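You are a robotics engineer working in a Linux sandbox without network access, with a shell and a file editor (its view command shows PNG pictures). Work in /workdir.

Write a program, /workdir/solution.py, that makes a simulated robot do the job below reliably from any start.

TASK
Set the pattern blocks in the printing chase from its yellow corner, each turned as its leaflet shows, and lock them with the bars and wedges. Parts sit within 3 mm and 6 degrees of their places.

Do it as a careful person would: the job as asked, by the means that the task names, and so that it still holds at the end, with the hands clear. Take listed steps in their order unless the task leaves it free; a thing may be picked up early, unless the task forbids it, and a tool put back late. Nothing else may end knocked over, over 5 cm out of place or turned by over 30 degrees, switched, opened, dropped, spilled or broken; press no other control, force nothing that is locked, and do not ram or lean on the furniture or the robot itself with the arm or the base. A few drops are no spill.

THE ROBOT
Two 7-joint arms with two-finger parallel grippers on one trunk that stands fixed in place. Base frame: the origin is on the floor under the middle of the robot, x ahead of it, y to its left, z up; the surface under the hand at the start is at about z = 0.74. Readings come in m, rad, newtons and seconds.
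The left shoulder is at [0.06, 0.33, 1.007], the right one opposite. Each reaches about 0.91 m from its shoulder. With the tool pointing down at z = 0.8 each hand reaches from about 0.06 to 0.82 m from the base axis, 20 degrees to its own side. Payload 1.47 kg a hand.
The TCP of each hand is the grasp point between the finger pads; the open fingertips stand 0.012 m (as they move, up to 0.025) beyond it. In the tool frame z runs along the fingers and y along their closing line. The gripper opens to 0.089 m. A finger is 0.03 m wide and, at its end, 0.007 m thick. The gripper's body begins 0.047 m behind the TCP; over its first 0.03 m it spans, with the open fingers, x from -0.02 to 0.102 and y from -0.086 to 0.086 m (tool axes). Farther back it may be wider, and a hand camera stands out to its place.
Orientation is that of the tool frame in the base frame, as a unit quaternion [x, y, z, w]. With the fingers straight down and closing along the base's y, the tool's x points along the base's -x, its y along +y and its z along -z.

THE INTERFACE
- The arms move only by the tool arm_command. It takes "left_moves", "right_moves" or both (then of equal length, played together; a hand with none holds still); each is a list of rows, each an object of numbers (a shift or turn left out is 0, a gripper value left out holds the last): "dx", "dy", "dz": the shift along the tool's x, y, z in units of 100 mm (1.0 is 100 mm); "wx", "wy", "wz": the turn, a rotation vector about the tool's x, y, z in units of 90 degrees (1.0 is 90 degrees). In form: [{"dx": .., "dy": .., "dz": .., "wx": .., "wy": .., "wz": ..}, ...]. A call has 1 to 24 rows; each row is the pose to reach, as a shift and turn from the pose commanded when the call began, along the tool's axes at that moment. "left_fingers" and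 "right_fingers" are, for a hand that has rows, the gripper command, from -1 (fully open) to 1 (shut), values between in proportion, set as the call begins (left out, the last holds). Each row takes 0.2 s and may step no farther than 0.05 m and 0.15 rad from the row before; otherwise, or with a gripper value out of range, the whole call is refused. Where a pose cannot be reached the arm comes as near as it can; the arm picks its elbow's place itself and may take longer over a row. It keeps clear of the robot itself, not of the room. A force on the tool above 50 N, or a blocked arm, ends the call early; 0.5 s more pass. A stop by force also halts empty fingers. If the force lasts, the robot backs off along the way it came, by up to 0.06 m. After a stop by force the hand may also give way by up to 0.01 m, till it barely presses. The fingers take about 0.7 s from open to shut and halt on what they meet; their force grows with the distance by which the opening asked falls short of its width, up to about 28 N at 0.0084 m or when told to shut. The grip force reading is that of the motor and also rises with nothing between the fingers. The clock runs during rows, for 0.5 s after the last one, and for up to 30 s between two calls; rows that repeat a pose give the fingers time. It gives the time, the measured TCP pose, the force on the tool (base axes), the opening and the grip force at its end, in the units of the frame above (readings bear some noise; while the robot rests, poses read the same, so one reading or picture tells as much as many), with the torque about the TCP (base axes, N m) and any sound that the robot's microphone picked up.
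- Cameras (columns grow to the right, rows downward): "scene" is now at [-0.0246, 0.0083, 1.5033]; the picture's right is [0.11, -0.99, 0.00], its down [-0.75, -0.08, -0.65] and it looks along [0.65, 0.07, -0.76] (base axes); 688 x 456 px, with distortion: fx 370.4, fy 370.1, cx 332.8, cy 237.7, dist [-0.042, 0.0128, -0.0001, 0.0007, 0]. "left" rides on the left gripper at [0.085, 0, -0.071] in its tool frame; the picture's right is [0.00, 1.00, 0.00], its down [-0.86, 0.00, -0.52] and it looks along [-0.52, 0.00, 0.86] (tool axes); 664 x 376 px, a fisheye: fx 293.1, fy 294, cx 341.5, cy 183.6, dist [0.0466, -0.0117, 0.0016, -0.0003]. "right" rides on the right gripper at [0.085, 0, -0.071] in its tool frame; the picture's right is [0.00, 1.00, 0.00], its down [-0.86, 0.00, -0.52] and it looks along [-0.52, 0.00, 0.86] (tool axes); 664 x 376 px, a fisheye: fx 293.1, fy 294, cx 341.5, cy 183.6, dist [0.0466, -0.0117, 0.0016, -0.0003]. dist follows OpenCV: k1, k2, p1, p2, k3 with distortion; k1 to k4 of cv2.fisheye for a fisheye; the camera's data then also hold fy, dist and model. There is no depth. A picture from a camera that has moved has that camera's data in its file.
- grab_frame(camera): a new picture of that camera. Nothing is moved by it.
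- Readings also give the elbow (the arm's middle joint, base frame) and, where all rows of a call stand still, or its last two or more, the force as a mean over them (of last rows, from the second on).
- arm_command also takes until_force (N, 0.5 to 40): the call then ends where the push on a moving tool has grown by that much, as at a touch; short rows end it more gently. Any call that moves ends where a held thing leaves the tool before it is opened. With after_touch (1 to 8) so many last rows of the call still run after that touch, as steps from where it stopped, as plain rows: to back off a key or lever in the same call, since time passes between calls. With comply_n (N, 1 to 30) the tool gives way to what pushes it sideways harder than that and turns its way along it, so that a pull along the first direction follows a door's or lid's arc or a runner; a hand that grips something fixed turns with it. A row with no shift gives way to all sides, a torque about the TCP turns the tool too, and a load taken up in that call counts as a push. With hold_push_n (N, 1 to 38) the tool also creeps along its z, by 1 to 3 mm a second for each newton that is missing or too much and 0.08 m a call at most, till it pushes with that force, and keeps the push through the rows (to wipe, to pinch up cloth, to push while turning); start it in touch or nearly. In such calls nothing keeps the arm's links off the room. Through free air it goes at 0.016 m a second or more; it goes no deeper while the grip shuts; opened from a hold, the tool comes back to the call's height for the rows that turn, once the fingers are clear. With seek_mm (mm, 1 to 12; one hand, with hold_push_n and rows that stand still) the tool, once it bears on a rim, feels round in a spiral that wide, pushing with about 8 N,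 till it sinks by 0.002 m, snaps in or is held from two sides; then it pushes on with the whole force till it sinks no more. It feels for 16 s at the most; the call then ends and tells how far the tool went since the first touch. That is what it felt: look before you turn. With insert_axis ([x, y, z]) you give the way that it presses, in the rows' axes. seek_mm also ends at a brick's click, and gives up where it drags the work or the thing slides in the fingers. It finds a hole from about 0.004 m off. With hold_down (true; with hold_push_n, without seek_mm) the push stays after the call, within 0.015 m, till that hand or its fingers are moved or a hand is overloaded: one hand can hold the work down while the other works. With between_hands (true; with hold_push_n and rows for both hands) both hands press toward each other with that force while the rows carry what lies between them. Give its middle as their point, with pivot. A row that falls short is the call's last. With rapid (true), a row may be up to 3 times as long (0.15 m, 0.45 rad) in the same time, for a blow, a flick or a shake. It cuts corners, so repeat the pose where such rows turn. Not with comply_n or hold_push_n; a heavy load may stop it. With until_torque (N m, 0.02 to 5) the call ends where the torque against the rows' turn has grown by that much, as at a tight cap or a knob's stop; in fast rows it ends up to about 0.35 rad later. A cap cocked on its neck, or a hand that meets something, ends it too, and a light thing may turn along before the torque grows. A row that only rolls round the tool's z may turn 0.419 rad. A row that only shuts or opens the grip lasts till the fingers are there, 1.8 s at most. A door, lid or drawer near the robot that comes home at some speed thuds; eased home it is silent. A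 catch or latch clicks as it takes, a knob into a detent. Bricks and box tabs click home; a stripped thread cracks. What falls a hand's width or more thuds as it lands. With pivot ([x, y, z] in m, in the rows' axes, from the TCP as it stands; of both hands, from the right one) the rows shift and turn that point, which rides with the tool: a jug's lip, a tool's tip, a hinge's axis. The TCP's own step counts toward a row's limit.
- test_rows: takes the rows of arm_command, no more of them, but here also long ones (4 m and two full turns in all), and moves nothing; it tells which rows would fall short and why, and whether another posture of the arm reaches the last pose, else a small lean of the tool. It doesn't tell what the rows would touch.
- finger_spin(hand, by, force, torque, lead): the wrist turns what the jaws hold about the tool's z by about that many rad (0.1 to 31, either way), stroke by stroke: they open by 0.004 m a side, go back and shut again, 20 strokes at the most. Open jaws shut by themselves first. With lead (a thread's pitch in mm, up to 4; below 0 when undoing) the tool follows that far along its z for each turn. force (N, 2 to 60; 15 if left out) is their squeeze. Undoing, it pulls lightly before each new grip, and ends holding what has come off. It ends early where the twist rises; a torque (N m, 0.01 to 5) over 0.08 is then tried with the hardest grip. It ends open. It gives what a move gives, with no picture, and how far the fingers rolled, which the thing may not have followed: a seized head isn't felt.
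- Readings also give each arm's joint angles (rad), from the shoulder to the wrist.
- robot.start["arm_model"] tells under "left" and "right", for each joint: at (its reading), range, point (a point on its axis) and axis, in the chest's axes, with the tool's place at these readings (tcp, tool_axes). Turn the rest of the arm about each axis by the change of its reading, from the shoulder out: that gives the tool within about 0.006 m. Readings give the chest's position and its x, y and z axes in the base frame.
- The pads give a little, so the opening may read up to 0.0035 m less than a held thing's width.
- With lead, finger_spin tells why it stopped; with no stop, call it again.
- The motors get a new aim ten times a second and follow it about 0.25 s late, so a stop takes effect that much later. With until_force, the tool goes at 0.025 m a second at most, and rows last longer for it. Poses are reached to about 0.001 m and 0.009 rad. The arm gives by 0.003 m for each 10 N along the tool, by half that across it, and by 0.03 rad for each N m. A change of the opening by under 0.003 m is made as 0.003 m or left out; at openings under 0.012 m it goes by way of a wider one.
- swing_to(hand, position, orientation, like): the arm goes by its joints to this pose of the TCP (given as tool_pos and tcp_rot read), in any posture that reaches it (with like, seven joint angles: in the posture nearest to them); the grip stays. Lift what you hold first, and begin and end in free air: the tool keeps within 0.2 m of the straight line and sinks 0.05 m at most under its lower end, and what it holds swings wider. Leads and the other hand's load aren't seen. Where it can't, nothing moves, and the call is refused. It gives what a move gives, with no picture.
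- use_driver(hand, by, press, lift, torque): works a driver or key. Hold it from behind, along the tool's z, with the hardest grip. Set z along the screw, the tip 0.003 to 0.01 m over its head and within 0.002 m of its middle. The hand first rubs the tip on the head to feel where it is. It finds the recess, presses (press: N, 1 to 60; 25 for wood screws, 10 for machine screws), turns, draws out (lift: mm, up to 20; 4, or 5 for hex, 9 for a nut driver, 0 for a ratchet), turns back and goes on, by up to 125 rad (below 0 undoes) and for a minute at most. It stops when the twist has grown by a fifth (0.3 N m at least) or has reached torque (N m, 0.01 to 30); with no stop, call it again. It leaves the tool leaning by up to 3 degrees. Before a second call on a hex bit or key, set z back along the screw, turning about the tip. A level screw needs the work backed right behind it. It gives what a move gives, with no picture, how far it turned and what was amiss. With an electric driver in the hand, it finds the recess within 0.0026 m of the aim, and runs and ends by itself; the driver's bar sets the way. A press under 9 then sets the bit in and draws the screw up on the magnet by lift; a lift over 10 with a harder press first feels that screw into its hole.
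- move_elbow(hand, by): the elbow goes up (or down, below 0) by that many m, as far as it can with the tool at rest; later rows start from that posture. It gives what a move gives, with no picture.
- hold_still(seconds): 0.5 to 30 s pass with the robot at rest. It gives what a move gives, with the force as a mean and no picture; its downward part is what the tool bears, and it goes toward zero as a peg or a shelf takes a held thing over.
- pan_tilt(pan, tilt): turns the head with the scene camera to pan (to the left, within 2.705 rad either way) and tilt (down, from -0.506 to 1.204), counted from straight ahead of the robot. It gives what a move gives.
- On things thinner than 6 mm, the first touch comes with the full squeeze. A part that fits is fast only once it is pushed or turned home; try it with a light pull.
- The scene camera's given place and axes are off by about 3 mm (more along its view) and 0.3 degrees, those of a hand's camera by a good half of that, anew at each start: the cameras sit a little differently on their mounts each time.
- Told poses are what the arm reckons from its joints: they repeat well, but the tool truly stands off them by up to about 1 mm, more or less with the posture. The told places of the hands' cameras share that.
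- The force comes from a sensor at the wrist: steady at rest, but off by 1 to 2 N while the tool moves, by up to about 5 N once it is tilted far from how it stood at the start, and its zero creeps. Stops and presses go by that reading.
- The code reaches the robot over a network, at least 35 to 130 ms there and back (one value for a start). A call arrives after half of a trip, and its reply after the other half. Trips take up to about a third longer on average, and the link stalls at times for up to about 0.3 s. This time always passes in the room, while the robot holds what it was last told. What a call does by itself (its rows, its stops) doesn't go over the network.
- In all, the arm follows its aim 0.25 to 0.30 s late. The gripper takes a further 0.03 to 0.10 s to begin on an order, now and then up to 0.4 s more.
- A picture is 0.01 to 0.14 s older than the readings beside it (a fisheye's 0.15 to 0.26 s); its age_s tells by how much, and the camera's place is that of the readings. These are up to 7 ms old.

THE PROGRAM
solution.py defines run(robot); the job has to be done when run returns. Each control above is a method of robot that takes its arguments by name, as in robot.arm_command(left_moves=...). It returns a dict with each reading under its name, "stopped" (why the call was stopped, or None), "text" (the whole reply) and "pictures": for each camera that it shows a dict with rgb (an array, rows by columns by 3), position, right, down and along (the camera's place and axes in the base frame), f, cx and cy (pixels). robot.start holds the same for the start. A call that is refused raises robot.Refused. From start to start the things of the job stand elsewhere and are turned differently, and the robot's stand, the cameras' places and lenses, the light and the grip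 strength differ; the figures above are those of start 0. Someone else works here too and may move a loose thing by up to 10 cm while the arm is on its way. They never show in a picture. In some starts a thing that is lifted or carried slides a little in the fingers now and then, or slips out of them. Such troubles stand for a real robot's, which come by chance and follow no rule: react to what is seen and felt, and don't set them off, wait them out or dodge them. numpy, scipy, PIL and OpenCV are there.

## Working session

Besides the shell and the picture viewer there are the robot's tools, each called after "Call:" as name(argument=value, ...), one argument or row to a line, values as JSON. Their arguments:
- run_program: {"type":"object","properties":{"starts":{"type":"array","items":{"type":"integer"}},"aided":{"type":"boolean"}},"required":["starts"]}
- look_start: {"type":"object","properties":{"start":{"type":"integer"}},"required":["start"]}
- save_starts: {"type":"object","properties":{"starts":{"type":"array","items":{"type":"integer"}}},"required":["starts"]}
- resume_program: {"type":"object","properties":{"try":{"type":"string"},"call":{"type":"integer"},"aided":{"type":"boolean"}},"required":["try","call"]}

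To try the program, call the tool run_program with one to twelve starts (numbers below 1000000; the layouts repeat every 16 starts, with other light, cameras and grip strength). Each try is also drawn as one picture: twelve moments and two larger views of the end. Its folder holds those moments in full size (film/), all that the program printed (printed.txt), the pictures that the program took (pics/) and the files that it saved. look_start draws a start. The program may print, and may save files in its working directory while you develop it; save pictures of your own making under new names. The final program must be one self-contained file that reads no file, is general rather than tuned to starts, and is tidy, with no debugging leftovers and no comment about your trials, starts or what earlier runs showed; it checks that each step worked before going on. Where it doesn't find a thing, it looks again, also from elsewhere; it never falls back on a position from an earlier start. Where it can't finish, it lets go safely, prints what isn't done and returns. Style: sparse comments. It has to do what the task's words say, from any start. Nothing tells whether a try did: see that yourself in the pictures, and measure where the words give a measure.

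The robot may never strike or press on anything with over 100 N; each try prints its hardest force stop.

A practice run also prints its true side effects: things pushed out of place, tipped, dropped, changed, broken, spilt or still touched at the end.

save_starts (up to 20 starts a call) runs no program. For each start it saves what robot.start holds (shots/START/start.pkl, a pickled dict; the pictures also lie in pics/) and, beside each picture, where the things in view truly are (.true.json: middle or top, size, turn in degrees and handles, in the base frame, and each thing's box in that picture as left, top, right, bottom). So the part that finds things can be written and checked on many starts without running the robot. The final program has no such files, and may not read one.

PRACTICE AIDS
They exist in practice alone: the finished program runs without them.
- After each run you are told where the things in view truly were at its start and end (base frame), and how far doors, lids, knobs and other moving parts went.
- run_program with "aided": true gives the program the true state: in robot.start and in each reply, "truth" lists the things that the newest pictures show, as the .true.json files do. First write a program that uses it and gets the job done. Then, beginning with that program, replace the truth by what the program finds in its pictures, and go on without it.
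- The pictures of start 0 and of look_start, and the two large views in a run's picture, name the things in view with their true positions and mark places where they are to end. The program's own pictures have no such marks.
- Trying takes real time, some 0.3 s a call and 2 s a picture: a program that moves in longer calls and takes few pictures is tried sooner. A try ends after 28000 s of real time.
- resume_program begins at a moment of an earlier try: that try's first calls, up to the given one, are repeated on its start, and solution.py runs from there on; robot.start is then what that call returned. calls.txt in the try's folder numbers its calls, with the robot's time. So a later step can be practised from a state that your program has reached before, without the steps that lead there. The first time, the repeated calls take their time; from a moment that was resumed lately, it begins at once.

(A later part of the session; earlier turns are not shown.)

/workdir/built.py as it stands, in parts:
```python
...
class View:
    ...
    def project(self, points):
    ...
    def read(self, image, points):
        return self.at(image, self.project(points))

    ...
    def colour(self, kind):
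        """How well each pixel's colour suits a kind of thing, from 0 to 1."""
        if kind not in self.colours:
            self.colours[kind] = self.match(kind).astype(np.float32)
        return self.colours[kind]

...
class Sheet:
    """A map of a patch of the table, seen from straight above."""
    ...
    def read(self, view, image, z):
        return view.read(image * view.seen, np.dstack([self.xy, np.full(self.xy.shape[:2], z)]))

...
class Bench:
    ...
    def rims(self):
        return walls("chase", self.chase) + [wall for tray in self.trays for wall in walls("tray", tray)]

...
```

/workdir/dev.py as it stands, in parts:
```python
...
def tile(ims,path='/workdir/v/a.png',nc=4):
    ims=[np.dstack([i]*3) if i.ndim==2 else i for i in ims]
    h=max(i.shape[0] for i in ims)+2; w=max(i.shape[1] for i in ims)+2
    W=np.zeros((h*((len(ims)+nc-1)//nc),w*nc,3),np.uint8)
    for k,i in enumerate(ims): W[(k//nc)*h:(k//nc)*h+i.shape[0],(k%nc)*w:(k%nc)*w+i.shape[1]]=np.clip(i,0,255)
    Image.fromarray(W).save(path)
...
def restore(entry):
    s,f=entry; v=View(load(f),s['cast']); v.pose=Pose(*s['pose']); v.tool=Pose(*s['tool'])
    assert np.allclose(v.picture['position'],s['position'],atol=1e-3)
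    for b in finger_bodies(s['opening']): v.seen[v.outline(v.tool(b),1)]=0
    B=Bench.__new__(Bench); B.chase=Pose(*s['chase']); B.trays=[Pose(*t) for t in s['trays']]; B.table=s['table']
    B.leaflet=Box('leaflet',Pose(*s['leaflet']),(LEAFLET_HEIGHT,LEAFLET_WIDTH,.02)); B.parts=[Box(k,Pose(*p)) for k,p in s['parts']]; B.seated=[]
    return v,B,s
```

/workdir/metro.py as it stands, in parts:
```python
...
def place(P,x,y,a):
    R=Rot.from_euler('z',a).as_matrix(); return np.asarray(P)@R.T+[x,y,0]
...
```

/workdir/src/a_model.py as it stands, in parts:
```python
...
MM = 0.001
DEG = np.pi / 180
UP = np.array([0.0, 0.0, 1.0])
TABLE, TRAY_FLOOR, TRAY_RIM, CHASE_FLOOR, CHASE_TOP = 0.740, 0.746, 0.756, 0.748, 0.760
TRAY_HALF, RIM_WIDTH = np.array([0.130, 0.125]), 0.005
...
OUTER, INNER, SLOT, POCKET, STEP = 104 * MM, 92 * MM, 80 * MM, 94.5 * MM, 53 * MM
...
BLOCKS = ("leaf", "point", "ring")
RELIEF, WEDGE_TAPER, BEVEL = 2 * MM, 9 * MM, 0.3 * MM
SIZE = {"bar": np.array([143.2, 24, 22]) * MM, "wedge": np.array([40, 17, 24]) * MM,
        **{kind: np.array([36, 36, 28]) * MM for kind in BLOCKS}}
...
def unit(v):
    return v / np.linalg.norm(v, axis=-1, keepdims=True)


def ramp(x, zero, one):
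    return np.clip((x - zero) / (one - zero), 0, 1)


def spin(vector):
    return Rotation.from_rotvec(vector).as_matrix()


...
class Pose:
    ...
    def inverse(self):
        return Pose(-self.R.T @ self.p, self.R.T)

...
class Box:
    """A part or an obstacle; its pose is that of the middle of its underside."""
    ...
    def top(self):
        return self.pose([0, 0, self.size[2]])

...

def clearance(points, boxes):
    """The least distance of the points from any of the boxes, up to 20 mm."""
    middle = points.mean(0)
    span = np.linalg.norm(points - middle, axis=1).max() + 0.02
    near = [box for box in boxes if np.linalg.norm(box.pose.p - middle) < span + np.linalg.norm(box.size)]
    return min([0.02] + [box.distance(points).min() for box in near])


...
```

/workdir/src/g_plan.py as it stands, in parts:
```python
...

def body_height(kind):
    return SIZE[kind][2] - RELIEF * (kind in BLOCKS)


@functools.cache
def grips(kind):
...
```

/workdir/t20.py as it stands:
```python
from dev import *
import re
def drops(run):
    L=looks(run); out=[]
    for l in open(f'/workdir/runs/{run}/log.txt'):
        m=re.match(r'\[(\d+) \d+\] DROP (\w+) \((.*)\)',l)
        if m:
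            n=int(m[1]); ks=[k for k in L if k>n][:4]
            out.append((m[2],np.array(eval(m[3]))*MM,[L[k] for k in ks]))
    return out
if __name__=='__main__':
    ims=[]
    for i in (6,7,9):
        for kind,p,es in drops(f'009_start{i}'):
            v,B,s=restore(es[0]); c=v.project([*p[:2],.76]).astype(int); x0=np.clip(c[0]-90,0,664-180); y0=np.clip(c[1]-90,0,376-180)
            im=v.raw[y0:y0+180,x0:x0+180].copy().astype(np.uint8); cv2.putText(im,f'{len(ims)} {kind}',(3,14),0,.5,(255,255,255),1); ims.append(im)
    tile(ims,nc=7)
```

View /workdir/v/a.png

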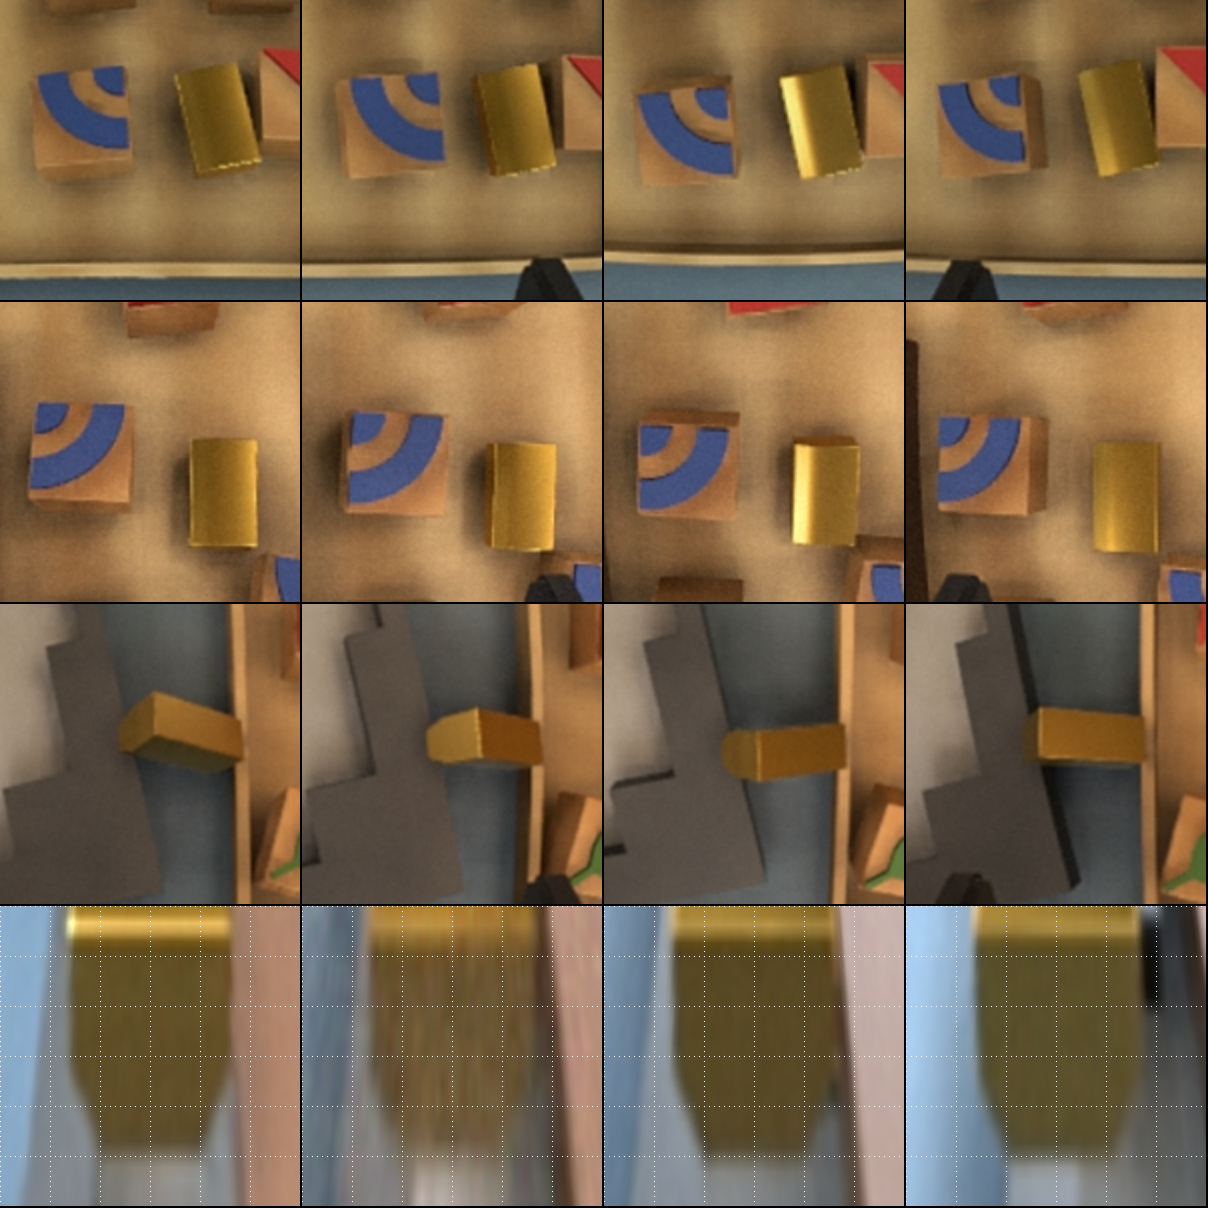

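```bash
cd /workdir && python3 - <<'E'
def sub(p,a,b,n=1):
    p='/workdir/'+p; s=open(p).read(); assert a in s,(p,a); open(p,'w').write(s.replace(a,b,n))
sub('src/a_model.py','RELIEF, WEDGE_TAPER, BEVEL = 2 * MM, 9 * MM, 0.3 * MM','RELIEF, WEDGE_TAPER, WEDGE_FOOT, BEVEL = 2 * MM, 8.5 * MM, 11 * MM, 0.3 * MM')
s=open('/workdir/src/g_plan.py').read()
f='''def body_height(kind):
    return SIZE[kind][2] - RELIEF * (kind in BLOCKS)


'''
assert f in s; open('/workdir/src/g_plan.py','w').write(s.replace(f,''))
sub('src/a_model.py','def clearance(',f+'def clearance(')
E
cat > src/e_fallen.py <<'E'


FACES_UP = [spin(turn) for turn in np.array([(0, 0, 0), (90, 0, 0), (-90, 0, 0), (180, 0, 0), (0, 90, 0), (0, -90, 0)]) * DEG]


class Solid:
    """A part's body about its middle: corners, planes, and edges with the two planes that meet there."""

    def __init__(self, kind):
        length, a, b = np.array([*SIZE[kind][:2], body_height(kind)]) / 2 - BEVEL
        foot = [(-a, -b), (a, -b)]
        if kind == "wedge":
            foot = [(-a, WEDGE_TAPER - b), (-WEDGE_FOOT / 2, -b), (WEDGE_FOOT / 2, -b), (a, WEDGE_TAPER - b)]
        section = np.array(foot + [(a, b), (-a, b)])
        n, run = len(section), np.roll(section, -1, 0) - section
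        self.corners = np.vstack([np.c_[np.full(n, x), section] for x in (-length, length)])
        self.normals = np.vstack([unit(np.c_[np.zeros(n), run[:, 1], -run[:, 0]]), [(-1, 0, 0), (1, 0, 0)]])
        self.depths = (self.normals @ self.corners.T).max(1)
        edges = [(i, i + n, i, (i - 1) % n) for i in range(n)]
        edges += [(i + end * n, (i + 1) % n + end * n, i, n + end) for end in (0, 1) for i in range(n)]
        self.edges, self.shares, self.weights = [], [], []
        for edge in edges:
            span = np.linalg.norm(self.corners[edge[0]] - self.corners[edge[1]])
            count = int(np.clip(span / (8 * MM), 2, 9))
            self.edges += [edge] * count
            self.shares += list((np.arange(count) + 0.5) / count)
            self.weights += [np.sqrt(span) / count] * count
        self.edges, self.shares = np.array(self.edges).T, np.array(self.shares)[:, None]

    def along_edges(self, corners):
        a, b = corners[:, self.edges[0]], corners[:, self.edges[1]]
        return a + self.shares * (b - a), b - a


class Search:
    """Looks for a part that may lie anyhow, by its edges and colour in several pictures of a place."""
    LEVEL, BINS = 0.765, 8

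    def __init__(self, views, place, bench):
        self.views, self.place, self.bench = views, place[:2], bench
        self.sheet = Sheet(self.place - 0.22, self.place + 0.22, 0.9 * MM)
        self.random = np.random.default_rng(0)
        self.seen = [self.sheet.read(view, view.seen, self.LEVEL) > 0.99 for view in views]
        self.ridges = [self.edge_maps(view) for view in views]

    def edge_maps(self, view):
        """For three degrees of blur and each direction, how plainly an edge runs that way."""
        points = np.dstack([self.sheet.xy, np.full(self.sheet.xy.shape[:2], self.LEVEL)])
        image = cv2.GaussianBlur(np.log(view.read(view.rgb, points) + 25), (0, 0), 0.9)
        gy, gx = np.gradient(image, axis=(0, 1))
        slopes = [np.linalg.norm(gy * np.cos(t) - gx * np.sin(t), axis=2) for t in np.arange(self.BINS) * np.pi / self.BINS]
        maps = []
        for slope, crosswise in zip(slopes, np.roll(slopes, self.BINS // 2, 0)):
            ridge = np.maximum(slope - 0.5 * crosswise - 0.6 * cv2.GaussianBlur(slope, (0, 0), 2.5), 0).astype(np.float32)
            ridge = 0.75 * ridge / (ridge + 0.012) + 0.25 * ridge / (cv2.dilate(ridge, np.ones((5, 5))) + 0.01)
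            maps.append([cv2.GaussianBlur(cv2.dilate(ridge, np.ones((k, k))), (0, 0), 0.4 * k) for k in (5, 3, 1)])
        return np.moveaxis(maps, 0, 1)

    def cells(self, xy):
        index = np.round((xy - self.sheet.xy[0, 0]) / self.sheet.step).astype(np.int32)
        index = np.clip(index, 0, np.array(self.sheet.xy.shape[1::-1]) - 1)
        return index[..., 1], index[..., 0]

    def flatten(self, eye, points):
        return eye[:2] + (points[..., :2] - eye[:2]) * (eye[2] - self.LEVEL) / (eye[2] - points[..., 2:])

    def heights(self):
        """A map of the heights of all that is known to be there."""
        bench, heights = self.bench, np.full(self.sheet.xy.shape[:2], TABLE, np.float32)
        floors = [Box("floor", tray, (*2 * TRAY_HALF, TRAY_FLOOR - TABLE)) for tray in bench.trays]
        floors.append(Box("floor", bench.chase, (2 * OUTER, 2 * OUTER, CHASE_FLOOR - TABLE)))
        for box in sorted(floors + bench.rims() + bench.parts, key=lambda box: box.top[2]):
            corners = (box.points(2)[:, :2] - self.sheet.xy[0, 0]) / self.sheet.step
            cv2.fillConvexPoly(heights, cv2.convexHull(np.round(corners).astype(np.int32)), float(box.top[2]))
        return heights

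    def score(self, solid, colours, ground, R, p, sharpness):
        corners = np.einsum("nij,kj->nki", R, solid.corners) + p[:, None]
        edge = colour = weight = 0
        for view, seen, ridges, layer in zip(self.views, self.seen, self.ridges, colours):
            eye = view.pose.p
            facing = np.einsum("nij,ni->nj", R, eye - p) @ solid.normals.T > solid.depths + 8 * MM
            points, runs = solid.along_edges(self.flatten(eye, corners))
            ways = np.round(np.arctan2(runs[..., 1], runs[..., 0]) * self.BINS / np.pi).astype(np.int32) % self.BINS
            at = self.cells(points)
            weights = (facing[:, solid.edges[2]] | facing[:, solid.edges[3]]) * seen[at] * np.linalg.norm(runs, axis=2) ** 0.5
            weights *= solid.weights
            edge += (weights * ridges[sharpness][(ways, *at)]).sum(1)
            colour += (weights * layer[self.cells(0.8 * points + 0.2 * points.mean(1, keepdims=True))]).sum(1)
            weight += weights.sum(1)
        points = solid.along_edges(corners)[0]
        sunk = (ground[self.cells(points[..., :2])] - points[..., 2]).max(1)
        spare = 0.5 * solid.along_edges(solid.corners[None])[1].__abs__().max(2)[0] ** 0.5 @ solid.weights
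        return edge * colour / (weight + 0.5 * spare) ** 2 * ramp(sunk, 12 * MM, 2.5 * MM)

    def scatter(self, kind, solid, heights, places):
        """Poses in which a part might have come to rest at these places."""
        n, random = len(places), self.random
        R = np.array(FACES_UP)[random.integers({"bar": 2, "wedge": 5}.get(kind, 2), size=n)]
        hinges = random.integers(4, size=n) * 90 * DEG + random.normal(0, 20 * DEG, n) * (random.random(n) < 0.3)
        leans = random.uniform(0, 45 * DEG, n) * (random.random(n) < 0.6) * (1 - 0.6 * (kind == "bar") * np.abs(np.sin(hinges)))
        R = spin(np.outer(random.uniform(0, 2 * np.pi, n), UP)) @ spin(np.c_[np.cos(hinges), np.sin(hinges), 0 * leans] * leans[:, None]) @ R
        points = solid.along_edges(np.einsum("nij,kj->nki", R, solid.corners))[0]
        z = (heights[self.cells(points[..., :2] + places[:, None])] - points[..., 2]).max(1)
        return R, np.c_[places, z]

    def climb(self, judge, R, p, rounds):
        """Keep the best poses and better each by small random steps."""
        for sharpness, keep, tries, shift, turn in rounds:
            best = np.argsort(-judge(R, p, sharpness))[:keep]
            R, p, rows = R[best], p[best], np.arange(len(best))
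            for _ in range(4):
                size = self.random.random((tries, len(best), 1)) * (np.arange(tries) > 0)[:, None, None]
                turns = spin((self.random.normal(0, turn * DEG, (tries, len(best), 3)) * size).reshape(-1, 3))
                Rs = turns.reshape(tries, -1, 3, 3) @ R
                ps = p + self.random.normal(0, shift * MM, (tries, len(best), 3)) * size
                scores = judge(Rs.reshape(-1, 3, 3), ps.reshape(-1, 3), sharpness).reshape(tries, -1)
                R, p = Rs[scores.argmax(0), rows], ps[scores.argmax(0), rows]
        order = np.argsort(-scores.max(0))
        return R[order], p[order], scores.max(0)[order]

    def find(self, kind):
        """The likeliest pose of a part of this kind, and its score."""
        solid, heights, random = Solid(kind), self.heights(), self.random
        names = ("wood", kind) if kind in BLOCKS else (kind,)
        colours = [self.sheet.read(view, np.max([view.colour(name) for name in names], 0), self.LEVEL) for view in self.views]
        judge = functools.partial(self.score, solid, colours, cv2.erode(heights, np.ones((5, 5))))
        likely = cv2.blur(sum(colours) / (sum(self.seen) + 0.5), (15, 15)) ** 3 * np.where(heights > CHASE_TOP + MM, 0.3, 1)
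        likely = (likely * (np.linalg.norm(self.sheet.xy - self.place, axis=2) < 0.13)).ravel() + 1e-12
        places = self.sheet.xy.reshape(-1, 2)[random.choice(len(likely), 16000, p=likely / likely.sum())]
        _, p, _ = self.climb(judge, *self.scatter(kind, solid, heights, places), [(0, 120, 10, 3, 7)])
        places = p[random.integers(12, size=10000), :2] + random.normal(0, 5 * MM, (10000, 2))
        R, p, scores = self.climb(judge, *self.scatter(kind, solid, heights, places),
                                  [(0, 150, 10, 3, 7), (1, 50, 20, 2, 5), (2, 20, 40, 1.2, 3), (2, 8, 60, 0.6, 1.5)])
        return Pose(p[0], R[0]), scores[0]
E
cat > t22.py <<'E'
from t20 import *
from multiprocessing import Pool
D=[d for i in (6,7,9) for d in drops(f'009_start{i}')]
def drawsolid(v,kind,pose,im,sc,col=(255,0,255)):
    so=Solid(kind); C=pose(so.corners); f=so.normals@pose.inverse()(v.pose.p)>so.depths
    for e in set(map(tuple,so.edges.T)):
        if f[e[2]] or f[e[3]]:
            q=((v.project(np.linspace(C[e[0]],C[e[1]],6))+.5)*sc-.5).round().astype(np.int32); cv2.polylines(im,[q],False,col,1)
def one(k):
    kind,p,es=D[k]; R=[restore(e) for e in es]; V=[r[0] for r in R]; B=R[-1][1]
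    tr=R[-1][2]['truth']
    B.parts=[q for q in B.parts if not(q.kind==kind and np.linalg.norm((q.pose.p-p)[:2])<0.035)]
    t0=time.time(); S=Search(V,p+[0.02,-0.02,0],B); t1=time.time(); pose,sc=S.find(kind); t2=time.time()
    c=[np.array(t['centre'])-pose.p for t in tr if t['name'].startswith(kind)]
    e=min(c,key=np.linalg.norm)*1000 if c else None
    v=V[0]; im=v.raw.clip(0,255).astype(np.uint8).copy(); drawsolid(v,kind,pose,im,1)
    c=v.project(pose.p).astype(int); x0=np.clip(c[0]-90,0,664-180); y0=np.clip(c[1]-90,0,376-180)
    im=im[y0:y0+180,x0:x0+180].copy(); cv2.putText(im,f'{k} {kind} {sc:.2f}',(3,14),0,.5,(255,255,255),1)
    return im,f'{k} {kind} {sc:.2f} z {pose.p[2]*1000:.0f} up {pose.R[2]} err {None if e is None else e.round()} t {t1-t0:.1f} {t2-t1:.1f}'
if __name__=='__main__':
    ks=list(map(int,sys.argv[1:])) or range(len(D))
    with Pool(2) as P: r=P.map(one,ks)
    print(*[x[1] for x in r],sep='\n'); tile([x[0] for x in r],nc=7)
E
OMP_NUM_THREADS=1 python3 t22.py
```

```text
0 point 0.65 z 760 up [-0.01 -0.03  1.  ] err [-0. -1.  2.] t 0.5 1.0
1 wedge 0.57 z 755 up [ 0.04 -1.    0.04] err None t 0.4 1.1
2 leaf 0.65 z 773 up [-0.01  0.01  1.  ] err [-0.  0.  1.] t 0.4 0.9
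3 ring 0.53 z 763 up [-0.    1.   -0.04] err [-1. -1.  1.] t 0.4 1.0
4 bar 0.45 z 770 up [0.03 0.06 1.  ] err None t 0.6 1.3
5 point 0.58 z 759 up [0.02 0.03 1.  ] err [-0. -0.  1.] t 0.5 1.1
6 wedge 0.38 z 762 up [-0.54 -0.05  0.84] err None t 0.4 1.3
7 ring 0.55 z 759 up [0.01 0.   1.  ] err [-0. -0.  3.] t 0.5 1.1
8 point 0.56 z 758 up [-0.02 -0.01  1.  ] err [-0.  0.  2.] t 0.4 1.0
9 leaf 0.54 z 770 up [-0.74  0.67 -0.03] err [2. 0. 1.] t 0.4 0.9
10 point 0.67 z 772 up [ 0.3  -0.24  0.92] err [-0. -1. -1.] t 0.5 1.0
11 wedge 0.55 z 754 up [-0.06 -1.    0.03] err None t 0.4 1.0
12 leaf 0.63 z 765 up [0.02 1.   0.  ] err [-0.  1.  1.] t 0.5 1.1
13 ring 0.59 z 763 up [0.02 1.   0.01] err [ 2. -0.  1.] t 0.6 1.2
14 bar 0.29 z 775 up [-0.04 -0.18  0.98] err None t 0.5 1.3
15 point 0.69 z 772 up [0.01 0.   1.  ] err [0. 1. 2.] t 0.5 1.1
16 ring 0.60 z 759 up [-0.01  0.02  1.  ] err [1. 0. 1.] t 0.4 0.9
17 point 0.66 z 760 up [-0.01 -0.04  1.  ] err [ 0. -0.  2.] t 0.4 0.9
18 leaf 0.58 z 764 up [ 0.01  1.   -0.01] err [ 64. 237.   2.] t 0.4 1.0
19 bar 0.62 z 764 up [-0.05  0.39  0.92] err None t 0.5 1.2
20 point 0.33 z 792 up [-0.02  1.    0.06] err [  4.   1. -32.] t 0.5 1.1
21 wedge 0.45 z 772 up [-0.02 -0.07  1.  ] err None t 0.5 1.2
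22 leaf 0.36 z 784 up [-0.15  0.1   0.98] err [  1.   2. -24.] t 0.5 1.1
23 ring 0.58 z 760 up [-0.03 -0.01  1.  ] err [-0. -1.  2.] t 0.5 1.1
24 bar 0.61 z 768 up [-0.1   0.01  0.99] err None t 0.5 1.1
25 point 0.67 z 773 up [-0.01 -0.03  1.  ] err [-0. -0.  1.] t 0.4 0.9
26 wedge 0.46 z 761 up [ 0.03 -0.01  1.  ] err None t 0.4 1.0
27 ring 0.56 z 762 up [-0.01  1.    0.05] err [-0.  0.  2.] t 0.4 1.0
28 point 0.63 z 760 up [ 0.01 -0.03  1.  ] err [-1.  1.  2.] t 0.5 1.1
29 leaf 0.60 z 772 up [0.01 0.01 1.  ] err [ 1. -0.  2.] t 0.5 1.1
30 bar 0.59 z 780 up [0.14 0.04 0.99] err None t 0.5 1.2
31 point 0.66 z 765 up [ 0.    1.   -0.01] err [-1.  1.  1.] t 0.5 1.2
```

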